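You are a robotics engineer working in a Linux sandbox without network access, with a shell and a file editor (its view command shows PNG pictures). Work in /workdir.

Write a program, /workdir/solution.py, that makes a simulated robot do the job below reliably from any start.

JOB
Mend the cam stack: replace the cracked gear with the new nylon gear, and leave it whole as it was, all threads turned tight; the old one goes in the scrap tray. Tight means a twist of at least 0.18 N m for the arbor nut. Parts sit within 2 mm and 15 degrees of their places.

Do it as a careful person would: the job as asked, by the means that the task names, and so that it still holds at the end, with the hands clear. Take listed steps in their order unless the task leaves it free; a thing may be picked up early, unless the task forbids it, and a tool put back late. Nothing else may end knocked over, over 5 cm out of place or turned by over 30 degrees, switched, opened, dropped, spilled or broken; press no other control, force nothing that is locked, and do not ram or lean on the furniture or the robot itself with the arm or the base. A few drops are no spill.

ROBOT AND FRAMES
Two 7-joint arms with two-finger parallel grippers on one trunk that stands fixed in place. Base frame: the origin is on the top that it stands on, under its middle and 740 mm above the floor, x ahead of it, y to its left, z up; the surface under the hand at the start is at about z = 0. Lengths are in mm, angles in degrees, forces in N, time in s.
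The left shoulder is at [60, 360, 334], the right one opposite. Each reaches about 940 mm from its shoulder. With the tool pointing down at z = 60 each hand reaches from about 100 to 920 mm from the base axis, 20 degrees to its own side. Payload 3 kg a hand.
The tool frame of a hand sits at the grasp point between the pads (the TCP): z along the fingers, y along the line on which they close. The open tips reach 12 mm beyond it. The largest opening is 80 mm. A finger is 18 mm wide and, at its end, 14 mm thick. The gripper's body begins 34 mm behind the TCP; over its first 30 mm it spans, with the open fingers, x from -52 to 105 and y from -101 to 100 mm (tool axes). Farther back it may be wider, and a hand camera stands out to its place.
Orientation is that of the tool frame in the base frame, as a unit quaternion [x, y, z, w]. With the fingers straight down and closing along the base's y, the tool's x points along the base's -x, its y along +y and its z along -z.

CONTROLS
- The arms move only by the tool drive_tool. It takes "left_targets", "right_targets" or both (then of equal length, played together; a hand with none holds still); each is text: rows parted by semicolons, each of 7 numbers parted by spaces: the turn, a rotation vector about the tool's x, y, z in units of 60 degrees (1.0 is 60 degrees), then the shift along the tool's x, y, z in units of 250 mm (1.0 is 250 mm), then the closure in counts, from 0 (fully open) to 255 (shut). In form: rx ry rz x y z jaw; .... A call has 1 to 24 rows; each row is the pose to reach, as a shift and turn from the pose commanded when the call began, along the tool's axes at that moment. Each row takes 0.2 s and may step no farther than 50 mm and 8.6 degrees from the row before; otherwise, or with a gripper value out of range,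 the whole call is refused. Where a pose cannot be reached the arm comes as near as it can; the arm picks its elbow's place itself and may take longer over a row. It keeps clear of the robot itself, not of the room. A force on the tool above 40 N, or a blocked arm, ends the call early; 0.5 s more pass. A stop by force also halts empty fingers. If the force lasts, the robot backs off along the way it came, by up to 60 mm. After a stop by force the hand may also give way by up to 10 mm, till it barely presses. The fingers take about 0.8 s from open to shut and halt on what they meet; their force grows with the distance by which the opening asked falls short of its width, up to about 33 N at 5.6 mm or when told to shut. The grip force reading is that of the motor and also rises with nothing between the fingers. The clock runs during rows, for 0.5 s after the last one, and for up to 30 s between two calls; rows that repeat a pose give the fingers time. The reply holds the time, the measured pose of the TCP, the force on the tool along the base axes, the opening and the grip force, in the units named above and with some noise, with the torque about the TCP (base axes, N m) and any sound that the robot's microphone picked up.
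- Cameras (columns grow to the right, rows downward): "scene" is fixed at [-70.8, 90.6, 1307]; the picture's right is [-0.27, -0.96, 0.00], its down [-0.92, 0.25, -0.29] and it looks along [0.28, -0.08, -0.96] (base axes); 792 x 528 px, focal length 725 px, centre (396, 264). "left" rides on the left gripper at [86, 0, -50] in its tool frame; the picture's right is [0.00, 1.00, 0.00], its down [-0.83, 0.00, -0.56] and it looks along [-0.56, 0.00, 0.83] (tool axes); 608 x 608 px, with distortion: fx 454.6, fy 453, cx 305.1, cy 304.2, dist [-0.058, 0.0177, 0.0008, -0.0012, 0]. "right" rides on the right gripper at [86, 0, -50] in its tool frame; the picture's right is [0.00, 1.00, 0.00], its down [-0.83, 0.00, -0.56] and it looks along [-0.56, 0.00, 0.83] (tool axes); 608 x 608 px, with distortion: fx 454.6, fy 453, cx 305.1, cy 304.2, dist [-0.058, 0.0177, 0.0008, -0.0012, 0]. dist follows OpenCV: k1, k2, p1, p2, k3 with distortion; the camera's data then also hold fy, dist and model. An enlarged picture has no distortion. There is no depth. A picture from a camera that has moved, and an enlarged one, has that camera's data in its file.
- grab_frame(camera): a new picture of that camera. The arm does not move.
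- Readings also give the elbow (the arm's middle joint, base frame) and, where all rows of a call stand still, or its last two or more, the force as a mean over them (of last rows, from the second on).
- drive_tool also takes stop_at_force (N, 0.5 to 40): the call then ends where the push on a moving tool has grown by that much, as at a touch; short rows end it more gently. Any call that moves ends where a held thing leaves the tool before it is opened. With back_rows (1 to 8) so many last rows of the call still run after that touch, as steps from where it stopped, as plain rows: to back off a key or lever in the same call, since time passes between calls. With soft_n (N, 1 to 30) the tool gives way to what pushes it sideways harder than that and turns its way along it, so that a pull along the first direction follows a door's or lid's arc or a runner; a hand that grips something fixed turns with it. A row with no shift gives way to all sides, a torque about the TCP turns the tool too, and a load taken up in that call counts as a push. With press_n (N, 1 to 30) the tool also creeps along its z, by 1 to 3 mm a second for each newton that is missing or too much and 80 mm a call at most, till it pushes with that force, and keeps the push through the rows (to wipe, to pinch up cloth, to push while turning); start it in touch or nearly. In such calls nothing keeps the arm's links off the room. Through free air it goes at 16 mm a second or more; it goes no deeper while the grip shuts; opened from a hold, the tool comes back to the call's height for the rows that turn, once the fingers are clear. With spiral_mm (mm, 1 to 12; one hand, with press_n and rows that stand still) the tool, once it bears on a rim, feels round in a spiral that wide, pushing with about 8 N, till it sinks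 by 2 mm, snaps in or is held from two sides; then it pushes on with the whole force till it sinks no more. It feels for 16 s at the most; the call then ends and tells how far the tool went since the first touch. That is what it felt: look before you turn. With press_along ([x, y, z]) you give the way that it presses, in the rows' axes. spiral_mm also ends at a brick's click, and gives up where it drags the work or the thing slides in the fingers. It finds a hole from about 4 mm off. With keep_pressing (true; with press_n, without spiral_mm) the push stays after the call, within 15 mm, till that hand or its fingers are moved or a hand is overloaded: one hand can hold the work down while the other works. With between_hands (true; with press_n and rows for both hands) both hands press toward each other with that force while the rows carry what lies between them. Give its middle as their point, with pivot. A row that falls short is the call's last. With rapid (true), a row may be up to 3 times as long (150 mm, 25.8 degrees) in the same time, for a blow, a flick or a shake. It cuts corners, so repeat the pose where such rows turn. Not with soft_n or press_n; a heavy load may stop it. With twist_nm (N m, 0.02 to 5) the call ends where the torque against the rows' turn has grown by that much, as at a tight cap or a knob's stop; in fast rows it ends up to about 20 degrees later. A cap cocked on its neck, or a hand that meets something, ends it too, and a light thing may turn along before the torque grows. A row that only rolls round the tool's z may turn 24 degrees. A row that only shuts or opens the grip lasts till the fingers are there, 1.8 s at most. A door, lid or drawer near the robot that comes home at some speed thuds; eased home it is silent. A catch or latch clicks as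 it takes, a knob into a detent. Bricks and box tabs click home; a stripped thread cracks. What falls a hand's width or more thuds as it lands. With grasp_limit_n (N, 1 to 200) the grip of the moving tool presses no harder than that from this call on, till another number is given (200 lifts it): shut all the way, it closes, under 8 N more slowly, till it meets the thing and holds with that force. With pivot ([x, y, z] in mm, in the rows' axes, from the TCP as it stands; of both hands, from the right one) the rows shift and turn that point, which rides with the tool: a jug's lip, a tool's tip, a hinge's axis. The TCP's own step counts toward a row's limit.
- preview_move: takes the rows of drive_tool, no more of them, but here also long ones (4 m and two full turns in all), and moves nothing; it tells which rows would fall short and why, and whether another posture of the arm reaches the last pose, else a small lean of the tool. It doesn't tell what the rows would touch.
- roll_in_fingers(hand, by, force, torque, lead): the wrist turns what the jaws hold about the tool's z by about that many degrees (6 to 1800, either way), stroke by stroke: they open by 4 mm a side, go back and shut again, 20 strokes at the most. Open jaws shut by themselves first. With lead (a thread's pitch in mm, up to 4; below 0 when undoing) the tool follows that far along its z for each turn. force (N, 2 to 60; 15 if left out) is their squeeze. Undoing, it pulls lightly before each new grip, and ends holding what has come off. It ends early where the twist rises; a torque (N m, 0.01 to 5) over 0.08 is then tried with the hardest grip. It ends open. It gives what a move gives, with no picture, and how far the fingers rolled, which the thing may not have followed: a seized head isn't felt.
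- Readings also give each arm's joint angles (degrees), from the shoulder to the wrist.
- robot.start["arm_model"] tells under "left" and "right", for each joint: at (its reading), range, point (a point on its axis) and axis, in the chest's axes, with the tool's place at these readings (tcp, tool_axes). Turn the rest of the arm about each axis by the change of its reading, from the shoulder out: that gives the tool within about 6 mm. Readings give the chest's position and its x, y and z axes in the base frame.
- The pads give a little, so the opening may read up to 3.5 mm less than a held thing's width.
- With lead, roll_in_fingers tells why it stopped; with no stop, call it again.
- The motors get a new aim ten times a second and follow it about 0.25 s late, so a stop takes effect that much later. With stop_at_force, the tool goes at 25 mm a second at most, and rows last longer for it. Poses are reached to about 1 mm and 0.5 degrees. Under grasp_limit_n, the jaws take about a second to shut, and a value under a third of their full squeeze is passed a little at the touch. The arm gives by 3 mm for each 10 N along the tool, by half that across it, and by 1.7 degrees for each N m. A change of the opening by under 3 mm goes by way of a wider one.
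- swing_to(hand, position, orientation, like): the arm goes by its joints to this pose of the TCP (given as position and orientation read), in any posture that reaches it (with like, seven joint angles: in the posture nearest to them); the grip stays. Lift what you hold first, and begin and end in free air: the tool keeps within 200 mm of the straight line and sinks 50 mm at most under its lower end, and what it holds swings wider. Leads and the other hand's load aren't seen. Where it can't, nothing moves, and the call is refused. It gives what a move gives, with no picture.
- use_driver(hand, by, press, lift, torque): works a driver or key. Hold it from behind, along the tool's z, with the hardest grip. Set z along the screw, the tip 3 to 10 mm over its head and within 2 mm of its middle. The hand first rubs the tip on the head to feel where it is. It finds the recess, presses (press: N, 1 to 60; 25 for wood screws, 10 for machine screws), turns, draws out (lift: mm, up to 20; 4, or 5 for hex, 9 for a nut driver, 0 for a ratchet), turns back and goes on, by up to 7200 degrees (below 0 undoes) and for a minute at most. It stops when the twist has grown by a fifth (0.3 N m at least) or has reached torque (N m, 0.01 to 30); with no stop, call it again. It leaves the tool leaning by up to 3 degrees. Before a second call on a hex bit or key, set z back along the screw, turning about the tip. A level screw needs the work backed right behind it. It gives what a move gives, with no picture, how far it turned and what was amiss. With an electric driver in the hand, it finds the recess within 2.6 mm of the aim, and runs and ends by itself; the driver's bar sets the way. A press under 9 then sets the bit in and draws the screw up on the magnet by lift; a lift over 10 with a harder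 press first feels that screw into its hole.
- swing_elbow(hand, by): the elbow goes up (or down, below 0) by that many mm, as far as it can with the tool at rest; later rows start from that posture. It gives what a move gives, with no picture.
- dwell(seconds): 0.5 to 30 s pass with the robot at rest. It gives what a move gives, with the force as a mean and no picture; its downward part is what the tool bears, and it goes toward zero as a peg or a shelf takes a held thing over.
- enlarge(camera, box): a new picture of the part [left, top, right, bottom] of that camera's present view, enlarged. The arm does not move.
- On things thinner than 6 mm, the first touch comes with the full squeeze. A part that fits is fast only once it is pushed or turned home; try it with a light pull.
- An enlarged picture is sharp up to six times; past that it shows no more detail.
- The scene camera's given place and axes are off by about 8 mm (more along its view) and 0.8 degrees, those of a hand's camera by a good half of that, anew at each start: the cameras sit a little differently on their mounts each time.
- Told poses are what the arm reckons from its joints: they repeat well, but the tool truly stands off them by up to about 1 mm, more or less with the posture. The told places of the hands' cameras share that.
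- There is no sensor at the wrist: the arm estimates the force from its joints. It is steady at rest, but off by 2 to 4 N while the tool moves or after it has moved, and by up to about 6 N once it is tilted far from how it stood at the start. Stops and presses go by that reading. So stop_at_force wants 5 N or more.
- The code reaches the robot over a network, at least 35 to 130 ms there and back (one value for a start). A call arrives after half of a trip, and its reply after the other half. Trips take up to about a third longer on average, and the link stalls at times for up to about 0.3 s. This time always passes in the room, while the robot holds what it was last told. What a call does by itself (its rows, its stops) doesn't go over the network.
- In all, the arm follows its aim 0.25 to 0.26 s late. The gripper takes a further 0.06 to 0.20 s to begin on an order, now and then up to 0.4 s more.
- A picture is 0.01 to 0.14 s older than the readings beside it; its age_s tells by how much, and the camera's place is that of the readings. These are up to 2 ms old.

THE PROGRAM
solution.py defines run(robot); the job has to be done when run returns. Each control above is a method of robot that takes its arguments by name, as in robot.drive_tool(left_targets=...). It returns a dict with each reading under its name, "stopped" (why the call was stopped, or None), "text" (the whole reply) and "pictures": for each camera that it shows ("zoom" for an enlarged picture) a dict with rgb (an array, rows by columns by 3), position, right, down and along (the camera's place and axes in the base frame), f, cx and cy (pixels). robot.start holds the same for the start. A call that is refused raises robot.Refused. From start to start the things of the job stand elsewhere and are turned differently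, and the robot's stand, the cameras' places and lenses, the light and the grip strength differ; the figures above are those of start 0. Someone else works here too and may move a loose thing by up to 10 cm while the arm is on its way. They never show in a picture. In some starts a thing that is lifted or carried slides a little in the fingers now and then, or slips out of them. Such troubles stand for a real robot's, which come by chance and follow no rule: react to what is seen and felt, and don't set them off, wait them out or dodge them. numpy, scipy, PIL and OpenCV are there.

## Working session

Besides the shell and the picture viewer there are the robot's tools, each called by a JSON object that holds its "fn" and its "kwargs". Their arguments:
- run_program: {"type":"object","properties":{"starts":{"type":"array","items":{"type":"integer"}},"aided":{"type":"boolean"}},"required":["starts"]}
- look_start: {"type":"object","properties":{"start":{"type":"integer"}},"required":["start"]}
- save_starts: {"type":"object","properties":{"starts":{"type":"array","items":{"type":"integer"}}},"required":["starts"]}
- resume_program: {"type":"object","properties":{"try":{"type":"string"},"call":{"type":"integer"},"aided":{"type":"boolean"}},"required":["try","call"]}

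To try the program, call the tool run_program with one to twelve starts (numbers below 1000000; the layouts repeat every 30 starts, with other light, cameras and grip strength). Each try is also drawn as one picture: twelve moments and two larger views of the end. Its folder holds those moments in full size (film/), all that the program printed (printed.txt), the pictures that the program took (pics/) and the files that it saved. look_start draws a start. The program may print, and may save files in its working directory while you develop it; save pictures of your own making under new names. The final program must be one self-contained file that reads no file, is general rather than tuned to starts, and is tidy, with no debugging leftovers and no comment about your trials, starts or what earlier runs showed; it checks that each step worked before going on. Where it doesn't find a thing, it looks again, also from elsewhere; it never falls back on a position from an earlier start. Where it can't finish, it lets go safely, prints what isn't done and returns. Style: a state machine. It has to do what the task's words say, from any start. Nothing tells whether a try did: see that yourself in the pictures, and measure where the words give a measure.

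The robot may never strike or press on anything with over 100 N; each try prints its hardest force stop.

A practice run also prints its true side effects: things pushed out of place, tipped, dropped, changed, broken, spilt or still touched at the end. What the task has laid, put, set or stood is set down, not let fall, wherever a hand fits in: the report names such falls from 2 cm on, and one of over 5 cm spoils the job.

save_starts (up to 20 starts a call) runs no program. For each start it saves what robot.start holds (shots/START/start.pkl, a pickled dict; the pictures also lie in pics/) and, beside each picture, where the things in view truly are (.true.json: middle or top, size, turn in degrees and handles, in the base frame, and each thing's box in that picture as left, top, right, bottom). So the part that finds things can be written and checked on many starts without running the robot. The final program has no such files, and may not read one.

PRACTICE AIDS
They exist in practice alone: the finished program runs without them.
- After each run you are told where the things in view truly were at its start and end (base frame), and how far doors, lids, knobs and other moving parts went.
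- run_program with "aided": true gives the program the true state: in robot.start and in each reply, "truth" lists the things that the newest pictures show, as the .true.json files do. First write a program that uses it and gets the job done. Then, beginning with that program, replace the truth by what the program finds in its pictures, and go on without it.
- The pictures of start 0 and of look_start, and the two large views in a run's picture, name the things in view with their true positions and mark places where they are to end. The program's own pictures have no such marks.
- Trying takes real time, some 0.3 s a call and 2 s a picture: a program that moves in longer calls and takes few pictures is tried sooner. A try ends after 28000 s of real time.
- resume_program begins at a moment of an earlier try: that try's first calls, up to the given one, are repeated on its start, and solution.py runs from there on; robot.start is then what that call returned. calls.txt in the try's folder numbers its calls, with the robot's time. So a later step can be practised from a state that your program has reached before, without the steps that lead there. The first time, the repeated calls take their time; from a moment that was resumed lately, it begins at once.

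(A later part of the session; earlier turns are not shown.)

```bash
cd /workdir && cat src/1_geometry.py src/2_models.py src/4_arm.py
```

```text
"""Mend the cam stack: swap the cracked gear for the nylon one and scrap the old one.

The nut and the cams come off one by one and are parked on the board, the cracked gear
goes into the scrap tray, and the stack is rebuilt in its old order on the new gear.
Everything is located by fitting edge models to pictures of the hand cameras.

Poses are 4 x 4 matrices. Lengths are in mm, angles in degrees.
"""
import enum
import itertools
import math

import cv2
import numpy as np
from numpy.lib.stride_tricks import sliding_window_view
from numpy.linalg import inv, norm
from scipy.spatial.transform import Rotation


class Setback(Exception):
    """A step did not work; the job goes on after a new look."""


class Stuck(Exception):
    """The job cannot be finished."""


# ------------------------------------------------------------------------------ geometry

def shift(x=0.0, y=0.0, z=0.0):
    pose = np.eye(4)
    pose[:3, 3] = x, y, z
    return pose


def turn(x=0.0, y=0.0, z=0.0):
    pose = np.eye(4)
    pose[:3, :3] = cv2.Rodrigues(np.radians([x, y, z], dtype=float))[0]
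    return pose


def rotvec(pose):
    return Rotation.from_matrix(pose[:3, :3]).as_rotvec(degrees=True)


def carry(pose, points):
    return np.asarray(points) @ pose[:3, :3].T + pose[:3, 3]


def place(pose):
    return pose[:3, 3]


def nudge(pose, step):
    """The pose shifted by step[:3] and turned about its own origin by step[3:6]."""
    moved = turn(*step[3:6]) @ pose
    moved[:3, 3] = place(pose) + step[:3]
    return moved


def step_to(start, goal):
    """The step that nudges start onto goal."""
    return np.r_[place(goal) - place(start), rotvec(goal @ inv(start))]


def apart(one, other):
    """Level distance between two poses."""
    return norm(one[:2, 3] - other[:2, 3])


def wrap(angle):
    return (angle + 180) % 360 - 180


def yaw(pose):
    return math.degrees(math.atan2(pose[1, 0], pose[0, 0]))


def tilt(pose):
    return math.degrees(math.acos(np.clip(pose[2, 2], -1, 1)))


def levelled(pose):
    return shift(*place(pose)) @ turn(z=yaw(pose))


def attitude(heading, slant):
    """Tool pointing down and, by slant, along the heading, with its camera ahead and on top."""
    return turn(z=heading) @ turn(y=-slant) @ turn(x=180)


def heading_of(tool):
    return math.degrees(math.atan2(tool[0, 1], -tool[1, 1]))


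def grid(xs, ys, zs):
    return np.array(list(itertools.product(xs, ys, zs)), float)


def corners(boxes):
    """Corner points of boxes that are given by their lowest and highest corner."""
    return np.vstack([grid(*np.transpose(box)) for box in boxes])


def gap(pose, boxes, points):
    """Least distance between boxes that ride on the pose and the points; below 0 inside."""
    local = carry(inv(pose), points)[:, None]
    return np.maximum(boxes[:, 0] - local, local - boxes[:, 1]).max(axis=2).min()


# -------------------------------------------------------------------------------- shapes
# An edge model is an array of point pairs: a point on an edge and its close neighbour.
# A thing's origin is under its middle; the flat of a bore or of the arbor faces -x.

def straight(start, end, count):
    start, end = np.array(start, float), np.array(end, float)
    points = start + np.linspace(0.08, 0.92, count)[:, None] * (end - start)
    return np.stack([points, points + 0.05 * (end - start) / norm(end - start)], axis=1)


def contour(radius, z, count, span=math.pi):
    """Edge round the z axis; the radius is a number or a function of the angle in radians."""
    angle = np.linspace(-span, span, count, endpoint=False)[:, None] + [0, 0.002]
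    r = radius(angle) if callable(radius) else radius
    return np.stack([r * np.cos(angle), r * np.sin(angle), np.full_like(angle, z)], axis=2)


def polygon(points, z, count):
    return np.vstack([straight((*a, z), (*b, z), count)
                      for a, b in zip(points, points[1:] + points[:1])])


def rectangle(x0, x1, y0, y1, z, count):
    return polygon([(x0, y0), (x1, y0), (x1, y1), (x0, y1)], z, count)


def bore(z):
    return np.vstack([contour(6.33, z, 36, span=2.25), straight((-4.34, -4.5, z), (-4.34, 4.5, z), 24)])


def teeth(angle):
    from_crest = abs((np.degrees(angle) - 0.5) % 10 - 5)
    return 23.48 + 2.57 * np.clip(0.5 + (2.5 - from_crest) / 2.17, 0, 1)


class Thing:
    """Something on the bench: its edges, points on its surface and, once found, its pose."""

    def __init__(self, name, colour, radius, height, edges, surface):
        self.name, self.colour = name, colour
        self.radius, self.height = radius, height
        self.edges, self.surface = edges, surface
        self.pose = None

    def middle(self, pose):
        return carry(pose, [0, 0, self.height / 2])


class Part(Thing):
    """A round part of the stack.

    width is what the jaws read when they hold it. Its rim repeats every period degrees;
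    each face is given as the edges of that rim and the edges that do not repeat.
    """

    def __init__(self, name, colour, radius, height, width, period, top, underside):
        surface = np.vstack([contour(r, z, 24)[:, 0] for r in (radius, radius / 2) for z in (0, height)])
        super().__init__(name, colour, radius, height, np.vstack(top), surface)
        self.width, self.period = width, period
        self.top, self.underside = top, underside
        self.box = np.array([[(-radius, -radius, 0), (radius, radius, height)]], float)
        self.overturn = shift(z=height) @ turn(x=180)

    def lying(self, pose):
        """The frame under the middle of whichever face is down."""
        return pose if tilt(pose) < 90 else pose @ self.overturn


def make_cam(colour, count, lobes):
    def outline(angle):
        return 21.13 + 3 * lobes(count * angle)
    pointer = polygon([(-8, 0), (-17, 3.25), (-17, -3.25)], 11, 14)
    return Part(colour + " cam", colour, 24, 11, 45.9, 360 / count,
                (contour(outline, 11, 131), np.vstack([bore(11), pointer])),
                (np.vstack([contour(outline, 3, 131), contour(18, 0, 30)]), bore(0)))


def make_gear(name, colour):
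    return Part(name, colour, 26, 18, 51.2, 10,
                (np.vstack([contour(teeth, 12, 151), contour(12.45, 18, 30)]), bore(18)),
                (contour(teeth, 0, 151), bore(0)))


def make_nut():
    faces = [(contour(13.2, z, 80), contour(4.73, z, 40)) for z in (15, 0)]
    return Part("arbor nut", "steel", 14, 15, 27.4, 0, *faces)


def make_holder():
    edges = [rectangle(-47.05, 47.05, -59.1, 59.1, 15.9, 30),
             rectangle(26, 41.5, 28.1, 37.8, 35.9, 12), rectangle(26, 41.5, -37.8, -28.1, 35.9, 12)]
    surface = [grid(np.linspace(-48, 48, 13), np.linspace(-60, 60, 16), [16]),
               grid([26, 34, 42], np.linspace(-42, 42, 12), [26, 37]),
               grid([-6, 6], [-6, 6], np.linspace(24, STUD_TOP, 10))]
    return Thing("arbor holder", "slate", 77, 32, np.vstack(edges), np.vstack(surface))


def make_tray():
    rim = rectangle(-50, 50, -55, 55, 18, 24)
    return Thing("scrap tray", "red", 75, 18, rim, np.vstack([rim[:, 0], grid([-47, 47], [-52, 52], [18])]))


CAMS = [
    ("red", 9, lambda a: 0.5 - 0.5 * np.tanh(2.5 * np.cos(a)) / math.tanh(2.5)),
    ("blue", 3, lambda a: abs(np.sin(a / 2))),
    ("green", 4, lambda a: np.maximum(0, np.cos(a)) ** 3),
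    ("black", 6, lambda a: 0.5 + 0.5 * np.cos(a)),
]
BOARD_TOP = 11.0
TRAY_FLOOR = 4.0
COLLAR_TOP = 22.0
SHOULDER = 81.3
STUD_TOP = 96.0
NUT_SEAT = 84.0
PITCH = 1.25
TIGHT = 0.18

CAMERA_MOUNT = shift(86, 0, -50) @ turn(y=-34.2) @ turn(z=90)
FULLY_OPEN = 80.0
TIP_GAP = 1.6


def pad_edges(opening):
    """Outline of the two dark finger pads as the hand camera sees it, in the tool frame."""
    pad = np.vstack([straight(start, end, count) for start, end, count in [
        ((8.8, 9.37, -5.9), (8.7, 9.65, 8.3), 20), ((7.65, 9.65, 10.4), (7.4, 0, 10.5), 16),
        ((8.8, 8.04, -5.9), (-8.3, 8.04, -5.9), 12), ((-8.3, 8.04, -5.9), (-8.7, 0, -5.6), 12),
        ((-8.7, 0, -5.6), (-8.8, 0, 0.9), 8)]]) + [0, opening / 2, 0]
    return np.vstack([pad, pad * [1, -1, 1]])


def finger_boxes(opening):
    inner = opening / 2
    return np.array([[(-9.3, min(ys), z0), (9.3, max(ys), z1)]
                     for z0, z1, thick in [(-6, 12, 15), (-18, -6, 21), (-36, -18, 27)]
                     for ys in [(inner, inner + thick), (-inner, -inner - thick)]])


def hand_boxes(opening):
    """Fingers, palm, cable, camera, camera stalk and wrist, in the tool frame."""
    body = [[(-30, -102, -100), (30, 102, -34)], [(-52, -60, -130), (-30, 60, -42)],
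            [(70, -18, -82), (108, 18, -40)], [(30, -8, -110), (72, 8, -62)],
            [(-65, -75, -260), (75, 75, -105)]]
    return np.vstack([finger_boxes(opening), body])


def grip_pose(heading, slant):
    """Tool pose, in a part's frame, that takes its rim with the fingertips just above its foot."""
    lean = math.radians(slant)
    reach = TIP_GAP + 12 * math.cos(lean) + 9 * math.sin(lean)
    return turn(z=heading) @ shift(-1.2 * math.sin(lean), 0, reach) @ attitude(0, slant)


# ---------------------------------------------------------------------------------- arms

class Chain:
    """Kinematics of one arm, with its elbow kept upright."""

    def __init__(self, model, chest):
        self.at = np.array(model["at"], float)
        self.low, self.high = np.array(model["range"], float).T
        self.low[3] = 30
        self.points = np.array(model["point"]) + chest
        self.axes = np.array(model["axis"], float)
        self.tool = shift(*(np.array(model["tcp"]) + chest))
        self.tool[:3, :3] = Rotation.from_matrix(np.transpose(model["tool_axes"])).as_matrix()

    def forward(self, joints):
        """Tool pose, and a point and the axis of each joint."""
        link, points, axes = np.eye(4), [], []
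        for point, axis, angle in zip(self.points, self.axes, joints - self.at):
            points.append(carry(link, point))
            axes.append(link[:3, :3] @ axis)
            link = link @ shift(*point) @ turn(*(axis * angle)) @ shift(*-point)
        return link @ self.tool, np.array(points), np.array(axes)

    def solve(self, goal):
        """Joint angles for the goal and their least distance from a limit (below 0: out of reach)."""
        away = place(goal) - self.points[0]
        joints = np.array([self.axes[0, 2] * math.degrees(math.atan2(away[1], away[0])), 10, 0, 125, 0, 50, 0])
        joints[6] = self.axes[6, 2] * (heading_of(goal) - heading_of(self.forward(joints)[0]))
        for _ in range(25):
            tool, points, axes = self.forward(joints)
            error = step_to(tool, goal) * [1, 1, 1, 3, 3, 3]
            if norm(error) < 1:
                middle = (self.low + self.high) / 2
                joints = middle + wrap(joints - middle)
                return joints, np.minimum(joints - self.low, self.high - joints).min()
            rates = np.c_[np.radians(np.cross(axes, place(tool) - points)), 3 * axes]
            rates[2] = 0
            change = np.linalg.solve(rates @ rates.T + 0.02 * np.eye(7), rates @ error)
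            joints = joints + change / max(1, abs(change).max() / 25)
        return joints, -90.0


def paced(poses, stride):
    """Poses along a path, one for each row, easing in and out."""
    steps = [step_to(a, b) for a, b in zip(poses, poses[1:])]
    marks = np.cumsum([0] + [max(norm(s[:3]) / stride, norm(s[3:]) / 8.2, 1e-6) for s in steps])
    count = math.ceil(marks[-1])
    shares = np.cumsum([0.3, 0.7] + [1] * (count - 1) + [0.3]) if count > 1 else np.ones(1)
    where = np.interp(shares / shares[-1] * marks[-1], marks, range(len(marks)))
    legs = np.minimum(where.astype(int), len(steps) - 1)
    return [nudge(poses[leg], steps[leg] * (at - leg)) for leg, at in zip(legs, where)]


class Aim:
    """Estimate of the commanded pose. Rows count from it, and friction scatters the tool round it."""

    SCATTER = np.diag([0.45] * 3 + [0.25] * 3) ** 2

    def __init__(self, measured):
        self.pose, self.doubt = measured, 3 * self.SCATTER

    def advance(self, goal):
        lever = np.eye(6)
        lever[:3, 3:] = np.radians(np.cross(np.eye(3), place(goal) - place(self.pose))).T
        self.pose, self.doubt = goal, lever @ self.doubt @ lever.T + 0.01 * self.SCATTER

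    def correct(self, measured):
        miss = step_to(self.pose, measured)
        if miss @ inv(self.doubt + self.SCATTER) @ miss > 40:
            self.doubt = self.doubt + 9 * self.SCATTER
        gain = self.doubt @ inv(self.doubt + self.SCATTER)
        self.pose, self.doubt = nudge(self.pose, gain @ miss), self.doubt - gain @ self.doubt


class Arm:
    """One arm with its gripper and its camera."""

    def __init__(self, robot, side):
        self.robot, self.side = robot, side
        self.reply = robot.start
        self.chain = Chain(robot.start["arm_model"][side], robot.start["chest position"])
        self.shoulder = self.chain.points[0]
        self.aim = Aim(self.pose)
        self.opening = FULLY_OPEN
        self.mount = CAMERA_MOUNT
        self.pad_view = None
        self.load = None
        self.hold = None

    def read(self, name):
        return np.array(self.reply[self.side + "_" + name], float)

    @property
    def pose(self):
        pose = shift(*self.read("position"))
        pose[:3, :3] = Rotation.from_quat(self.read("orientation")).as_matrix()
        return pose

    def neutral_heading(self):
        """The heading at which the last joint of a hand that points down is in the middle of its range."""
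        spare = (self.chain.low[6] + self.chain.high[6]) / 2 - self.read("joint angles")[6]
        return heading_of(self.pose) + spare * self.chain.axes[6, 2]

    def rows(self, poses):
        """The poses as this hand's rows; a turn may run on past half a circle."""
        back, spin, rows = inv(self.aim.pose), np.zeros(3), []
        jaw = round(255 * (1 - self.opening / FULLY_OPEN))
        for pose in poses:
            short = rotvec(back @ pose)
            ways = np.array([short, short * (1 - 360 / max(norm(short), 1e-6))])
            spin = ways[norm(ways - spin, axis=1).argmin()] if norm(spin) > 90 else short
            rows.append(" ".join("%.5f" % v for v in (*spin / 60, *place(back @ pose) / 250)) + " %d" % jaw)
        return {self.side + "_targets": "; ".join(rows)}

    def can_follow(self, poses):
        try:
            return "every row is in reach" in self.robot.preview_move(**self.rows(poses))["text"]
        except self.robot.Refused:
            return False

    def drive(self, poses, **options):
        """Play the poses as rows; returns why the arm stopped early, or None."""
        while poses:
            poses = paced([self.aim.pose, poses[0]], 48) + poses[1:]
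            batch, poses = poses[:21], poses[21:]
            self.reply = self.robot.drive_tool(**self.rows(batch), **options)
            self.aim.advance(batch[-1])
            if self.reply["stopped"] or "out of reach" in self.reply["text"]:
                self.aim = Aim(self.pose)
                return self.reply["stopped"] or "out of reach"
        return None

    def follow(self, *legs):
        """Move through free air along the legs, each a list of poses."""
        poses = [pose for leg in legs for pose in paced(leg, 30 if self.load else 44)]
        stopped = self.drive(poses + poses[-1:])
        self.check_load()
        if stopped:
            raise Setback("the %s arm stopped on its way: %s" % (self.side, stopped))
        self.aim.correct(self.pose)

    def move(self, goal):
        self.follow([self.aim.pose, goal])

    def rise(self, height):
        self.move(shift(z=height) @ self.aim.pose)

    def feel(self, goal, stride, force):
        """Move slowly toward the goal; True if a touch ended the move."""
        start = self.aim.pose
        step = step_to(start, goal)
        count = math.ceil(max(norm(step[:3]) / stride, norm(step[3:]) / 4, 1))
        stopped = self.drive([nudge(start, step * (k + 1) / count) for k in range(count)], stop_at_force=force)
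        self.check_load()
        return bool(stopped)

    def feel_round(self):
        """Bear down on a rim and feel round in a small spiral until the load sinks."""
        self.drive([self.aim.pose] * 3, press_n=8, spiral_mm=3, press_along=(-self.pose[2, :3]).tolist())
        self.aim = Aim(self.pose)
        self.check_load()

    def set_jaws(self, opening):
        self.opening = min(opening, FULLY_OPEN)
        self.drive([self.aim.pose] * 2)

    def holds(self, part):
        return abs(self.read("width") - part.width) < 3.5

    def check_load(self):
        if self.load and self.read("width") < 0.7 * self.load.width:
            lost, self.load = self.load, None
            lost.pose = None
            raise Setback("the %s slipped out of the fingers" % lost.name)

    def roll(self, **options):
        """Turn a nut stroke by stroke; returns why the turning ended early, or None."""
        self.reply = self.robot.roll_in_fingers(hand=self.side, **options)
        self.aim = Aim(self.pose)
        return self.reply["stopped"]

    def raise_elbow(self):
        """Bring the elbow back up if it has drifted sideways."""
        joints = self.read("joint angles")
        if abs(math.sin(math.radians(joints[1])) * math.sin(math.radians(joints[2]))) > 0.1:
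            self.reply = self.robot.swing_elbow(hand=self.side, by=200)
            self.aim.correct(self.pose)
            self.check_load()

    def swing(self, goal):
        """Go to the goal by the joints, into the upright posture."""
        self.reply = self.robot.swing_to(
            hand=self.side, position=place(goal).tolist(), like=self.chain.solve(goal)[0].tolist(),
            orientation=Rotation.from_matrix(goal[:3, :3]).as_quat().tolist())
        self.aim = Aim(self.pose)
        self.check_load()
        if self.reply["stopped"]:
            raise Setback("the %s arm stopped in a swing: %s" % (self.side, self.reply["stopped"]))

    def picture(self, point=None, radius=0):
        """The camera's whole view, or the part within radius of a point."""
        centre, half = np.array([304, 304]), 304
        if point is not None:
            seen = carry(inv(self.pose @ self.mount), point)
            scale = self.robot.start["pictures"][self.side]["f"] / max(seen[2], 20)
            half = int(np.clip(radius * scale, 52, 304))
            centre = np.clip(304 + seen[:2] * scale, half, 608 - half).astype(int)
        box = np.r_[centre - half, centre + half].tolist()
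        return View(self, self.robot.enlarge(camera=self.side, box=box)["pictures"]["zoom"])
```

```bash
cd /workdir && cat src/3_vision.py dev/debug.py dev/lg.sh
```

```text
# -------------------------------------------------------------------------------- seeing

class View:
    """An undistorted picture of a hand camera, with the tool's pose at that moment."""

    def __init__(self, arm, picture):
        self.arm, self.tool = arm, arm.pose
        self.opening = float(arm.read("width"))
        self.rgb = np.asarray(picture["rgb"], np.float32)
        self.tone = np.sqrt(self.rgb + 8) * 16
        self.focal = picture["f"]
        self.centre = np.array([picture["cx"], picture["cy"]])
        self.size = self.rgb.shape[0]
        self.hidden = np.zeros(self.rgb.shape[:2], np.uint8)
        self.fields = {}
        axes = np.transpose([picture["right"], picture["down"], picture["along"]])
        self.tool[:3, :3] = Rotation.from_matrix(axes).as_matrix() @ CAMERA_MOUNT[:3, :3].T

    @property
    def camera(self):
        return self.tool @ self.arm.mount

    def pixels(self, seen):
        """Where points that are given in the camera's frame show."""
        return seen[..., :2] / np.maximum(seen[..., 2:], 1) * self.focal + self.centre

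    def project(self, points):
        return self.pixels(carry(inv(self.camera), points))

    def looks_onto(self, pose):
        """Whether the camera sees the pose's x-y plane from above, and not edge-on."""
        eye = place(inv(pose) @ self.camera)
        return eye[2] > 0.3 * norm(eye)

    def hide(self, points):
        """Leave the outline of a convex body out of all fits."""
        hull = cv2.convexHull(np.clip(self.project(points), -9000, 9000).astype(np.int32))
        cv2.fillConvexPoly(self.hidden, hull, 1)

    def hide_fingers(self):
        for box in finger_boxes(self.opening):
            self.hide(carry(self.tool, corners([box + [[-1], [1]]])))

    def shows(self, pixels, border=3):
        inside = np.all((pixels > border) & (pixels < self.size - 1 - border), axis=-1)
        column, row = np.moveaxis(np.clip(pixels, 0, self.size - 1).astype(int), -1, 0)
        return inside & (self.hidden[row, column] == 0)

    def trace(self, seen):
        """Pixels and unit normals of edges that are given in the camera's frame."""
        pixels = self.pixels(seen)
        along = pixels[:, 1] - pixels[:, 0]
        return pixels[:, 0], along[:, ::-1] * [1, -1] / (norm(along, axis=1, keepdims=True) + 1e-12)

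    def field(self, cell):
        """Edge directions as doubled angles, on a grid of about that many pixels a cell."""
        size = int(np.clip(round(self.size / cell / 8) * 8, 32, self.size))
        if size not in self.fields:
            small = cv2.GaussianBlur(cv2.resize(self.tone, (size, size), interpolation=cv2.INTER_AREA), (0, 0), 0.7)
            gx, gy = cv2.Scharr(small, -1, 1, 0) / 32, cv2.Scharr(small, -1, 0, 1) / 32
            power = (gx * gx + gy * gy).sum(axis=2)
            weight = 1 / (power + 6 * np.median(power) + 6)
            weight *= cv2.resize(self.hidden, (size, size), interpolation=cv2.INTER_NEAREST) == 0
            self.fields[size] = np.dstack([(gx * gx - gy * gy).sum(axis=2), 2 * (gx * gy).sum(axis=2)]) * weight[..., None]
        return self.fields[size], size / self.size

    def match(self, edges, poses, reach, grain):
        """Slide each pose across the line of sight to where its edges fit; best first."""
        camera = self.camera
        back = inv(camera)
        field, zoom = self.field(grain * self.focal / carry(back, place(poses[0]))[2])
        span = math.ceil(reach / grain)
        padded = np.pad(field, [(span, span), (span, span), (0, 0)])
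        windows = sliding_window_view(padded, (2 * span + 1, 2 * span + 1), axis=(0, 1))
        found = []
        for pose in poses:
            seen = carry(back @ pose, edges)
            pixels, normals = self.trace(seen)
            cells = ((pixels + 0.5) * zoom).astype(int)
            inside = np.all((cells >= 0) & (cells < len(field)), axis=1)
            scores = np.tensordot(doubled(normals[inside]), windows[cells[inside, 1], cells[inside, 0]], 2)
            row, column = np.unravel_index(scores.argmax(), scores.shape)
            across = np.array([column - span, row - span, 0]) / zoom / self.focal * seen[:, 0, 2].mean()
            found.append((scores.max(), shift(*camera[:3, :3] @ across) @ pose))
        return [pose for _, pose in sorted(found, key=lambda entry: -entry[0])]

    def edges_near(self, seen, reach):
        """For each model edge the nearest strong edge of the picture, its normal and a weight."""
        pixels, normals = self.trace(seen)
        scale = self.focal / seen[:, 0, 2].mean()
        span = max(reach * scale, 1.5)
        steps = np.arange(-span - 1, span + 1.01, 0.5)
        line = (pixels[:, None] + steps[:, None] * normals[:, None]).astype(np.float32)
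        smooth = cv2.GaussianBlur(self.tone, (0, 0), 1.1)
        profile = cv2.remap(smooth, line[..., 0], line[..., 1], cv2.INTER_LINEAR, borderMode=cv2.BORDER_REPLICATE)
        slope, steps = norm(profile[:, 2:] - profile[:, :-2], axis=2), steps[2:-2]
        before, here, after = slope[:, :-2], slope[:, 1:-1], slope[:, 2:]
        merit = np.sqrt(here) * (here >= before) * (here >= after) * np.exp(-0.7 * (steps / span) ** 2)
        best = np.arange(len(merit)), merit.argmax(axis=1)
        peak = 0.25 * (before[best] - after[best]) / (before[best] - 2 * here[best] + after[best] - 1e-6)
        found = pixels + (steps[best[1]] + np.clip(peak, -0.5, 0.5))[:, None] * normals
        weight = np.clip(here[best] / 5 - 0.2, 0, 1) * (merit[best] > 0) * self.shows(pixels)
        return found, normals / scale, weight

    def agreement(self, edges, pose, grain):
        """How well the edges that should show do show, from 0 to 1."""
        seen = carry(inv(self.camera) @ pose, edges)
        pixels, normals = self.trace(seen)
        shown = self.shows(pixels)
        field, zoom = self.field(grain * self.focal / max(seen[:, 0, 2].mean(), 20))
        column, row = ((pixels[shown] + 0.5) * zoom).astype(int).T
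        return (field[row, column] * doubled(normals[shown])).sum() / max(shown.sum(), 0.4 * len(shown))


def doubled(normals):
    x, y = normals.T
    return np.c_[x * x - y * y, 2 * x * y].astype(np.float32)


def adjust(sights, leeway, reaches):
    """Robust fit of parameters; sights(parameters) lists views with edges in their camera's frame."""
    values = np.zeros(len(leeway))
    stiffness = np.diag((0.5 / np.array(leeway, float)) ** 2)
    for reach in reaches:
        targets = [view.edges_near(seen, reach) for view, seen in sights(values)]

        def misfit(trial):
            return np.concatenate([((view.pixels(seen[:, 0]) - found) * normals).sum(axis=1)
                                   for (view, seen), (found, normals, _) in zip(sights(trial), targets)])

        error = misfit(values)
        slopes = np.array([(misfit(values + 0.01 * unit) - error) / 0.01 for unit in np.eye(len(values))])
        trust = np.concatenate([weight for _, _, weight in targets])
        for _ in range(4):
            weighted = slopes * trust / (1 + (4 * error / reach) ** 2)
            change = -np.linalg.solve(weighted @ slopes.T + stiffness, weighted @ error + stiffness @ values)
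            values, error = values + change, error + change @ slopes
    return values


LEVEL = (9, 9, 0.3, 0.02, 0.02, 9)
STEADY = (9, 9, 9, 0.4, 0.4, 0.4)
FREE = (9, 9, 9, 15, 15, 15)
FOUND = 0.5
SURE = 0.62


def fit_pose(view, edges, pose, leeway, reaches=(1.6, 1.2, 0.8, 0.5, 0.4)):
    """Refine a pose; returns how well it agrees with the view, and the pose."""
    back = inv(view.camera)
    fitted = nudge(pose, adjust(lambda step: [(view, carry(back @ nudge(pose, step), edges))], leeway, reaches))
    return view.agreement(edges, fitted, 0.62 * reaches[-1]), fitted


def best_of(fits):
    return max(fits, key=lambda fit: fit[0])


def fit_level(view, thing, guess, reach, spin):
    """Fit a thing that stands level within reach and spin of the guess."""
    guesses = [guess @ turn(z=angle) for angle in np.arange(-spin, spin + 1, 2.0)]
    rough = view.match(thing.edges, guesses, reach, 1.6 if reach > 20 else 1.0)[0]
    return fit_pose(view, thing.edges, shift(z=place(guess)[2] - place(rough)[2]) @ rough, LEVEL,
                    (5, 3, 2, 1.4, 1, 1))


def fit_face(view, part, face, guess, reach):
    """Fit one face of a part that lies about as the guess does, but spun by any angle."""
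    edges, key = np.vstack(face), face[1]
    if not part.period:
        # A plain ring hardly shows its tilt, so it keeps close to that of the guess.
        return fit_pose(view, edges, view.match(edges, [guess], reach, 0.25)[0], STEADY, (0.5, 0.3, 0.4))
    spun = [guess @ turn(z=spin) for spin in np.arange(0, part.period, 2.5)]
    pose = fit_pose(view, edges, view.match(edges, spun, reach, 0.6)[0], FREE)[1]
    pose = view.match(key, [pose @ turn(z=spin) for spin in np.arange(0, 360, part.period)], 1, 0.3)[0]
    keyed = fit_pose(view, key, pose, (1, 1, 0.1, 0.1, 0.1, 60), (1, 0.7, 0.5))[1]
    return fit_pose(view, edges, pose @ turn(z=part.period * round(yaw(inv(pose) @ keyed) / part.period)), FREE)


def leanings(view, part, guess, reach):
    """A few distinct ways in which a plain ring of the part's size may lie near the guess."""
    rim, key = part.top
    ring = np.vstack([contour(np.median(norm(rim[:, 0, :2], axis=1)), rim[0, 0, 2], 60),
                      contour(norm(key[0, 0, :2]) - 0.4, key[0, 0, 2], 20)])
    centred = guess @ shift(z=part.height / 2)
    sight = place(centred) - place(view.camera)
    guesses = [shift(*sight * depth) @ centred @ turn(x, y) @ shift(z=-part.height / 2)
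               for x, y, depth in grid(range(-48, 49, 6), range(-48, 49, 6), (-0.1, -0.05, 0, 0.05))
               if math.hypot(x, y) < 50]
    picked = []
    guesses = [pose for pose in guesses if view.looks_onto(pose @ shift(z=part.height))]
    for pose in view.match(ring, guesses or [guess], reach, 1.3)[:120]:
        if all(tilt(inv(other) @ pose) > 11 for other in picked):
            picked.append(pose)
    return picked[:5]


def fit_part(view, part, guess, reach, either_face=True):
    """Fit a part near the guess however it leans; returns the agreement and the pose."""
    faces = [(part.top, np.eye(4), 0), (part.underside, part.overturn, 0.06)]
    if not (either_face and part.period):
        faces = [faces[tilt(guess) > 90]]

    def fits(guesses, within, leaning_doubt):
        for lying, (face, flip, doubt) in itertools.product(guesses, faces):
            score, pose = fit_face(view, part, face, lying @ flip, within)
            score *= view.looks_onto(part.lying(pose) @ shift(z=part.height))
            leaning = min(tilt(part.lying(pose)), 20) / 20
            yield score - doubt * (len(faces) > 1) - leaning * leaning_doubt, pose

    guess = part.lying(guess)
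    sight = place(guess) - place(view.camera)
    doubt = 0 if part.period else 0.15
    plain = best_of(fits([shift(*sight * depth) @ guess for depth in (-0.025, 0, 0.025)], reach, doubt))
    if plain[0] > SURE + 0.15:
        return plain
    return best_of([plain, *fits([levelled(guess)], reach, doubt), *fits(leanings(view, part, guess, reach), 3, doubt)])


def calibrate_on_pads(view):
    """Correct the camera's mount by where the finger pads show in a whole view."""
    arm, edges = view.arm, pad_edges(view.opening)
    guesses = [shift(*view.camera[:3, 2] * depth) @ view.tool for depth in np.arange(-16, 16, 0.7)]
    rough = view.match(edges, guesses, 16, 0.5)[0]
    score, seen_at = fit_pose(view, edges, rough, (5, 5, 5, 0.2, 0.2, 0.2), (1, 0.7, 0.5, 0.4))
    if score < 0.55:
        raise Setback("the %s camera does not show the finger pads" % arm.side)
    arm.mount = inv(seen_at) @ view.camera
    arm.pad_view = view


def calibrate_on_thing(arm, views, edges, pose):
    """Refine the mount and a level thing's pose together from views of it; returns the pose."""
    mount, pads = arm.mount, pad_edges(arm.pad_view.opening)

    def sights(values):
        back = inv(nudge(mount, values[:6]))
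        strays = values[12:].reshape(-1, 3)
        return [(arm.pad_view, carry(back, pads))] + [
            (view, carry(back @ inv(view.tool) @ shift(*stray) @ nudge(pose, values[6:12]), edges))
            for view, stray in zip(views, strays)]

    leeway = [2, 2, 2, 0.4, 0.4, 0.4, 9, 9, 0.1, 0.02, 0.02, 3] + [0.15] * (3 * len(views))
    values = adjust(sights, leeway, (3, 2, 1.2, 0.8, 0.6, 0.5))
    arm.mount = nudge(mount, values[:6])
    return nudge(pose, values[6:12])


CELL = 2.0
PLAN = np.stack(np.meshgrid(np.arange(0, 680, CELL), np.arange(-600, 620, CELL), indexing="ij"), axis=2)
# Colours as log ratios against the board's: red over green, blue over green, and brightness.
COLOURS = {"red": (0.85, 0.0, None), "blue": (-0.14, 0.47, None), "green": (-0.31, -0.27, None),
           "yellow": (0.37, -0.69, None), "white": (0.18, 0.12, 0.75), "black": (0.15, 0.15, -0.5),
           "slate": (0.09, 0.26, -0.2), "steel": (0.18, 0.12, None)}


def disc(inner, outer):
    """Averaging kernel for the plan, over a ring of these radii."""
    span = np.arange(-math.ceil(outer / CELL), math.ceil(outer / CELL) + 1) * CELL
    radius = np.hypot(*np.meshgrid(span, span))
    ring = (radius >= inner) & (radius <= outer)
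    return ring.astype(np.float32) / ring.sum()


class Plan:
    """A whole view laid onto the level of the board, with colours relative to the board's."""

    def __init__(self, view):
        self.view = view
        colours, self.seen = self.lay(BOARD_TOP)
        smooth = cv2.GaussianBlur(colours, (0, 0), 1.2)
        green = 1.5 * smooth[..., 1] - smooth[..., 0] - 0.5 * smooth[..., 2]
        patches = self.seen & (green > np.percentile(green[self.seen], 93) - 0.11)
        patches = cv2.morphologyEx(patches.astype(np.uint8), cv2.MORPH_OPEN, np.ones((7, 7), np.uint8))
        count, labels, stats, _ = cv2.connectedComponentsWithStats(patches)
        self.board = np.isin(labels, [k for k in range(1, count) if stats[k, cv2.CC_STAT_AREA] > 1500])
        self.reference = np.median(colours[self.board if self.board.any() else self.seen], axis=0)

    def lay(self, level):
        pixels = self.view.project(np.dstack([PLAN, np.full(PLAN.shape[:2], level)])).astype(np.float32)
        logs = np.log(cv2.GaussianBlur(self.view.rgb, (0, 0), 0.9) + 4)
        colours = cv2.remap(logs, pixels[..., 0], pixels[..., 1], cv2.INTER_LINEAR, borderMode=cv2.BORDER_REPLICATE)
        return colours, self.view.shows(pixels)

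    def likeness(self, colour, level):
        colours, seen = self.lay(level)
        colours -= self.reference
        *hue, light = COLOURS[colour]
        chroma = colours[..., [0, 2]] - colours[..., [1]]
        along, across = chroma @ hue / norm(hue), abs(chroma @ [hue[1], -hue[0]]) / norm(hue)
        like = np.clip((along - 0.8 * across) / norm(hue) * 1.5, 0, 1)
        if norm(hue) < 0.3:
            like *= np.clip((0.6 - along) / 0.2, 0, 1)
        if light:
            like *= np.clip(colours.mean(axis=2) / light, 0, 1.2) ** 2
        return (like * seen).astype(np.float32), seen

    def candidates(self, thing, allowed):
        """Likely places of a thing as (merit, x, y), best first."""
        like, seen = self.likeness(thing.colour, BOARD_TOP + 11)
        size = min(thing.radius, 54)

        def mean_over(inner, outer):
            kernel = disc(inner, outer)
            return cv2.filter2D(like, -1, kernel) / np.maximum(cv2.filter2D(np.float32(seen), -1, kernel), 0.4)

        merit = mean_over(0.3 * size, 0.8 * size) - mean_over(1.2 * size, 1.2 * size + 9)
        merit *= allowed & (cv2.filter2D(np.float32(seen), -1, disc(0, size)) > 0.92)
        peaks = (merit >= cv2.dilate(merit, np.ones((int(size),) * 2, np.uint8))) & (merit > 0.08)
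        return sorted(np.c_[merit[peaks], PLAN[peaks]].tolist(), reverse=True)




# ======== DEBUG (development only) ========
import pickle, time, traceback
np.set_printoptions(precision=2, suppress=True, linewidth=220)
LOG = open('log.txt', 'w'); VIEWS = []; CUR = {}
def log(*a): print(*a, file=LOG); LOG.flush()
def ps(T): return 'None' if T is None else '(%.1f %.1f %.1f y%.1f t%.1f)' % (*place(T), yaw(T), tilt(T))
class Spy:
    def __init__(s, r): s.r = r; s.start = r.start; s.Refused = r.Refused
    def __getattr__(s, n):
        f = getattr(s.r, n)
        def g(**k):
            try: o = f(**k)
            except s.Refused as e: log('   REFUSED', n, e); raise
            if n == 'preview_move':
                if 'every row' not in o['text']: log('   preview', o['text'][:260].replace('\n', ' '))
            elif n != 'enlarge':
                sd = k.get('hand') or ('left' if 'left_targets' in k else 'right')
                ex = [l for l in o['text'].split('\n') if not l.startswith(('time_s', 'left', 'right_', 'right j', 'chest', 'stopped', 'truth'))]
                T = np.eye(4); T[:3, :3] = Rotation.from_quat(o[sd + '_orientation']).as_matrix()
                log('   ', n[:5], sd[0], 't%.1f' % o['time_s'], {a[:4]: b for a, b in k.items() if 'targets' not in a and a not in ('hand', 'like', 'orientation', 'position')} or '', o[sd + '_position'], 'h%.1f s%.1f' % (heading_of(T), 180 - tilt(T)), 'F', o[sd + '_force'], 'Tz', o[sd + '_wrist_torque'][2], 'w', o[sd + '_width'], 'q', [round(x) for x in o[sd + '_joint angles']], (o['stopped'] or '')[:200], ex or '')
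            return o
        return g
_vi = View.__init__
def vi(s, arm, pic):
    _vi(s, arm, pic); s.n = len(VIEWS); s.fits = []
    VIEWS.append(dict(side=arm.side, reply={k: x for k, x in arm.reply.items() if k not in ('pictures', 'arm_model')}, png=cv2.imencode('.png', s.rgb.astype(np.uint8))[1], tool=s.tool, f=s.focal, c=s.centre, mount=arm.mount, fits=s.fits))
View.__init__ = vi
def spy_fit(name):
    f = globals()[name]
    def g(view, thing, *a, **k):
        t = time.process_time(); CUR['d'] = CUR.get('d', 0) + 1
        try: r = f(view, thing, *a, **k)
        finally: CUR['d'] -= 1
        if not CUR['d']:
            view.fits.append((name, thing.name, a, k, r, np.packbits(view.hidden))); log('  v%d' % view.n, name, thing.name, '%.2f' % r[0], ps(r[1]), '%.1fs' % (time.process_time() - t))
        return r
    globals()[name] = g
for n in ('fit_part', 'fit_level'): spy_fit(n)
_fp = fit_pose
def fit_pose(*a, **k): CUR['last'] = r = _fp(*a, **k); return r
_oa = Job.on_arbor
def oa(s, view, part, level):
    r = _oa(s, view, part, level); view.fits.append(('fit_face', part.name, (s.bench.seat(level),), {}, CUR['last'], np.packbits(view.hidden)))
    log('  v%d on_arbor' % view.n, part.name, '%.2f rise %.2f' % r, ps(inv(s.bench.holder.pose) @ CUR['last'][1])); return r
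Job.on_arbor = oa
def spy_state(n):
    f = getattr(Job, n)
    def g(s, *a, **k):
        CUR['job'] = s
        if n not in ('choose', 'sight_load', 'sight_top'): log('==', n, s.arm.load and s.arm.load.name, 't', s.arm.reply['time_s'])
        try: r = f(s, *a, **k)
        except (Setback, Stuck) as e: log('!!', n, type(e).__name__, e); raise
        if n == 'start': log('mount', step_to(CAMERA_MOUNT, s.arm.mount), ps(s.bench.holder.pose), ps(s.bench.board[0]), s.bench.board[1])
        if n == 'sight_load': g_ = inv(s.arm.hold); log('  grip', r, place(g_), 'h%.1f s%.1f' % (heading_of(g_), 180 - tilt(g_)), 'roll %.1f' % np.degrees(g_[2, 1]))
        return r
    setattr(Job, n, g)
for n in [s.value for s in State if s.value] + ['sight_load', 'sight_top']: spy_state(n)
_run = run
def run(robot):
    try: _run(Spy(robot))
    except Exception: log(traceback.format_exc()); raise
    finally: pickle.dump(VIEWS, open('views.pkl', 'wb')); print('cpu', round(time.process_time()))
def NUT(job):
    o = job.robot.r.grab_frame(camera=job.arm.side)
    log('  TRUTH', [(t['name'], t['yaw'], t['foot_top_z']) for t in o.get('truth', []) if 'arbor' in t['name']])
#!/bin/bash
# usage: lg.sh run_start pattern before after [maxhits]
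grep -v "^$" runs/${1/_/_start}/log.txt | sed -E "s/; another posture of the arm reaches the last pose/ +AP/; s/hand would fall short//; s/the force on the tool changed by as much as was asked.*/TOUCH/; s/; the commanded pose is now the measured one//; s/ Tz [-0-9.]+//; s/\{'stop': ([0-9]+)\}/S\1/; s/,//g; s/^ +/ /" | awk '{k=substr($0,1,14)} k==p && $1=="preview"{c++; next} {if(c)print " ...+"c" previews"; c=0; p=k; print}' | grep -m ${5:-1} -B$3 -A$4 -E "$2" | cut -c1-210
```

```bash
cd /workdir && for s in 1 11 3 9 13; do echo "#### $s"; grep -E "^(==|!!)" runs/016_start$s/log.txt | awk '{printf "%s | ", $0}' | sed -E 's/== //g; s/ None//g; s/ t ([0-9]+)\.[0-9]+/ \1/g' | cut -c1-2200; echo; done
```

```text
#### 1
start 0 | unscrew 19 | park arbor nut 223 | lift_off 245 | park black cam 262 | lift_off 276 | park green cam 292 | lift_off 307 | park blue cam 323 | lift_off 342 | park red cam 363 | lift_off 381 | scrap cracked gear 400 | fetch 412 | park nylon gear 439 | fetch 456 | park nylon gear 483 | fetch 497 | park nylon gear 507 | fetch 525 | mount nylon gear 536 | fetch 558 | mount red cam 569 | fetch 590 | mount blue cam 605 | fetch 630 | mount green cam 641 | fetch 661 | mount black cam 672 | fetch 691 | mount arbor nut 702 | !! mount Setback the arbor nut slipped out of the fingers | recover 706 | search 709 | !! search Stuck the arbor nut is nowhere to be seen | give_up 777 | recover 777 | retire 781 | report 789 | 

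#### 11
start 0 | unscrew 19 | park arbor nut 228 | lift_off 250 | park black cam 267 | lift_off 281 | park green cam 296 | lift_off 310 | park blue cam 325 | lift_off 346 | park red cam 368 | lift_off 387 | scrap cracked gear 408 | fetch 420 | park nylon gear 446 | fetch 463 | park nylon gear 489 | fetch 501 | park nylon gear 511 | fetch 523 | park nylon gear 532 | fetch 547 | park nylon gear 557 | fetch 571 | park nylon gear 581 | fetch 593 | park nylon gear 603 | fetch 616 | park nylon gear 625 | fetch 638 | park nylon gear 648 | fetch 659 | park nylon gear 670 | fetch 682 | park nylon gear 692 | fetch 708 | park nylon gear 718 | !! park Stuck there is no free spot for the nylon gear | give_up nylon gear 718 | recover nylon gear 718 | park nylon gear 726 | !! park Stuck there is no free spot for the nylon gear | !! give_up Stuck there is no free spot for the nylon gear | unload nylon gear 726 | retire 742 | report 750 | 

#### 3
start 0 | unscrew 21 | park arbor nut 222 | lift_off 243 | park black cam 262 | lift_off 276 | park green cam 292 | lift_off 306 | park blue cam 322 | lift_off 340 | park red cam 361 | lift_off 379 | scrap cracked gear 400 | fetch 412 | park nylon gear 439 | fetch 451 | park nylon gear 462 | fetch 473 | park nylon gear 484 | fetch 496 | mount nylon gear 521 | fetch 546 | mount red cam 561 | fetch 587 | mount blue cam 602 | fetch 628 | mount green cam 639 | fetch 659 | mount black cam 670 | fetch 688 | park arbor nut 699 | fetch 714 | park arbor nut 723 | fetch 739 | park arbor nut 748 | fetch 765 | mount arbor nut 779 | screw_down 794 | tighten 967 | inspect 1024 | retire 1033 | report 1041 | 

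#### 9
start 0 | unscrew 20 | park arbor nut 261 | lift_off 277 | park black cam 293 | lift_off 307 | park green cam 325 | lift_off 339 | park blue cam 357 | lift_off 370 | park red cam 387 | lift_off 407 | scrap cracked gear 429 | fetch 442 | park nylon gear 471 | fetch 494 | park nylon gear 529 | fetch 543 | park nylon gear 553 | fetch 565 | park nylon gear 575 | fetch 588 | park nylon gear 598 | fetch 612 | park nylon gear 623 | fetch 634 | park nylon gear 644 | fetch 656 | mount nylon gear 671 | fetch 695 | mount red cam 709 | fetch 736 | mount blue cam 747 | fetch 767 | mount green cam 778 | fetch 799 | mount black cam 811 | fetch 832 | mount arbor nut 843 | screw_down 855 | tighten 1033 | inspect 1090 | retire 1098 | report 1106 | 

#### 13
start 0 | unscrew 19 | park arbor nut 227 | lift_off 249 | park black cam 266 | lift_off 280 | park green cam 296 | lift_off 310 | park blue cam 325 | lift_off 345 | park red cam 366 | lift_off 382 | scrap cracked gear 399 | fetch 411 | !! fetch Setback the nylon gear is not where it was | recover 415 | search 421 | fetch 427 | park nylon gear 453 | fetch 470 | park nylon gear 497 | fetch 508 | park nylon gear 518 | fetch 530 | park nylon gear 539 | fetch 551 | park nylon gear 560 | fetch 576 | park nylon gear 588 | fetch 602 | park nylon gear 612 | fetch 628 | park nylon gear 639 | fetch 654 | park nylon gear 664 | fetch 677 | park nylon gear 688 | fetch 699 | park nylon gear 709 | fetch 721 | mount nylon gear 733 | fetch 759 | mount red cam 770 | fetch 792 | mount blue cam 807 | fetch 832 | mount green cam 843 | fetch 863 | mount black cam 875 | fetch 895 | park arbor nut 910 | fetch 924 | mount arbor nut 937 | screw_down 949 | tighten 1122 | inspect 1179 | retire 1190 | report 1197 | 
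```

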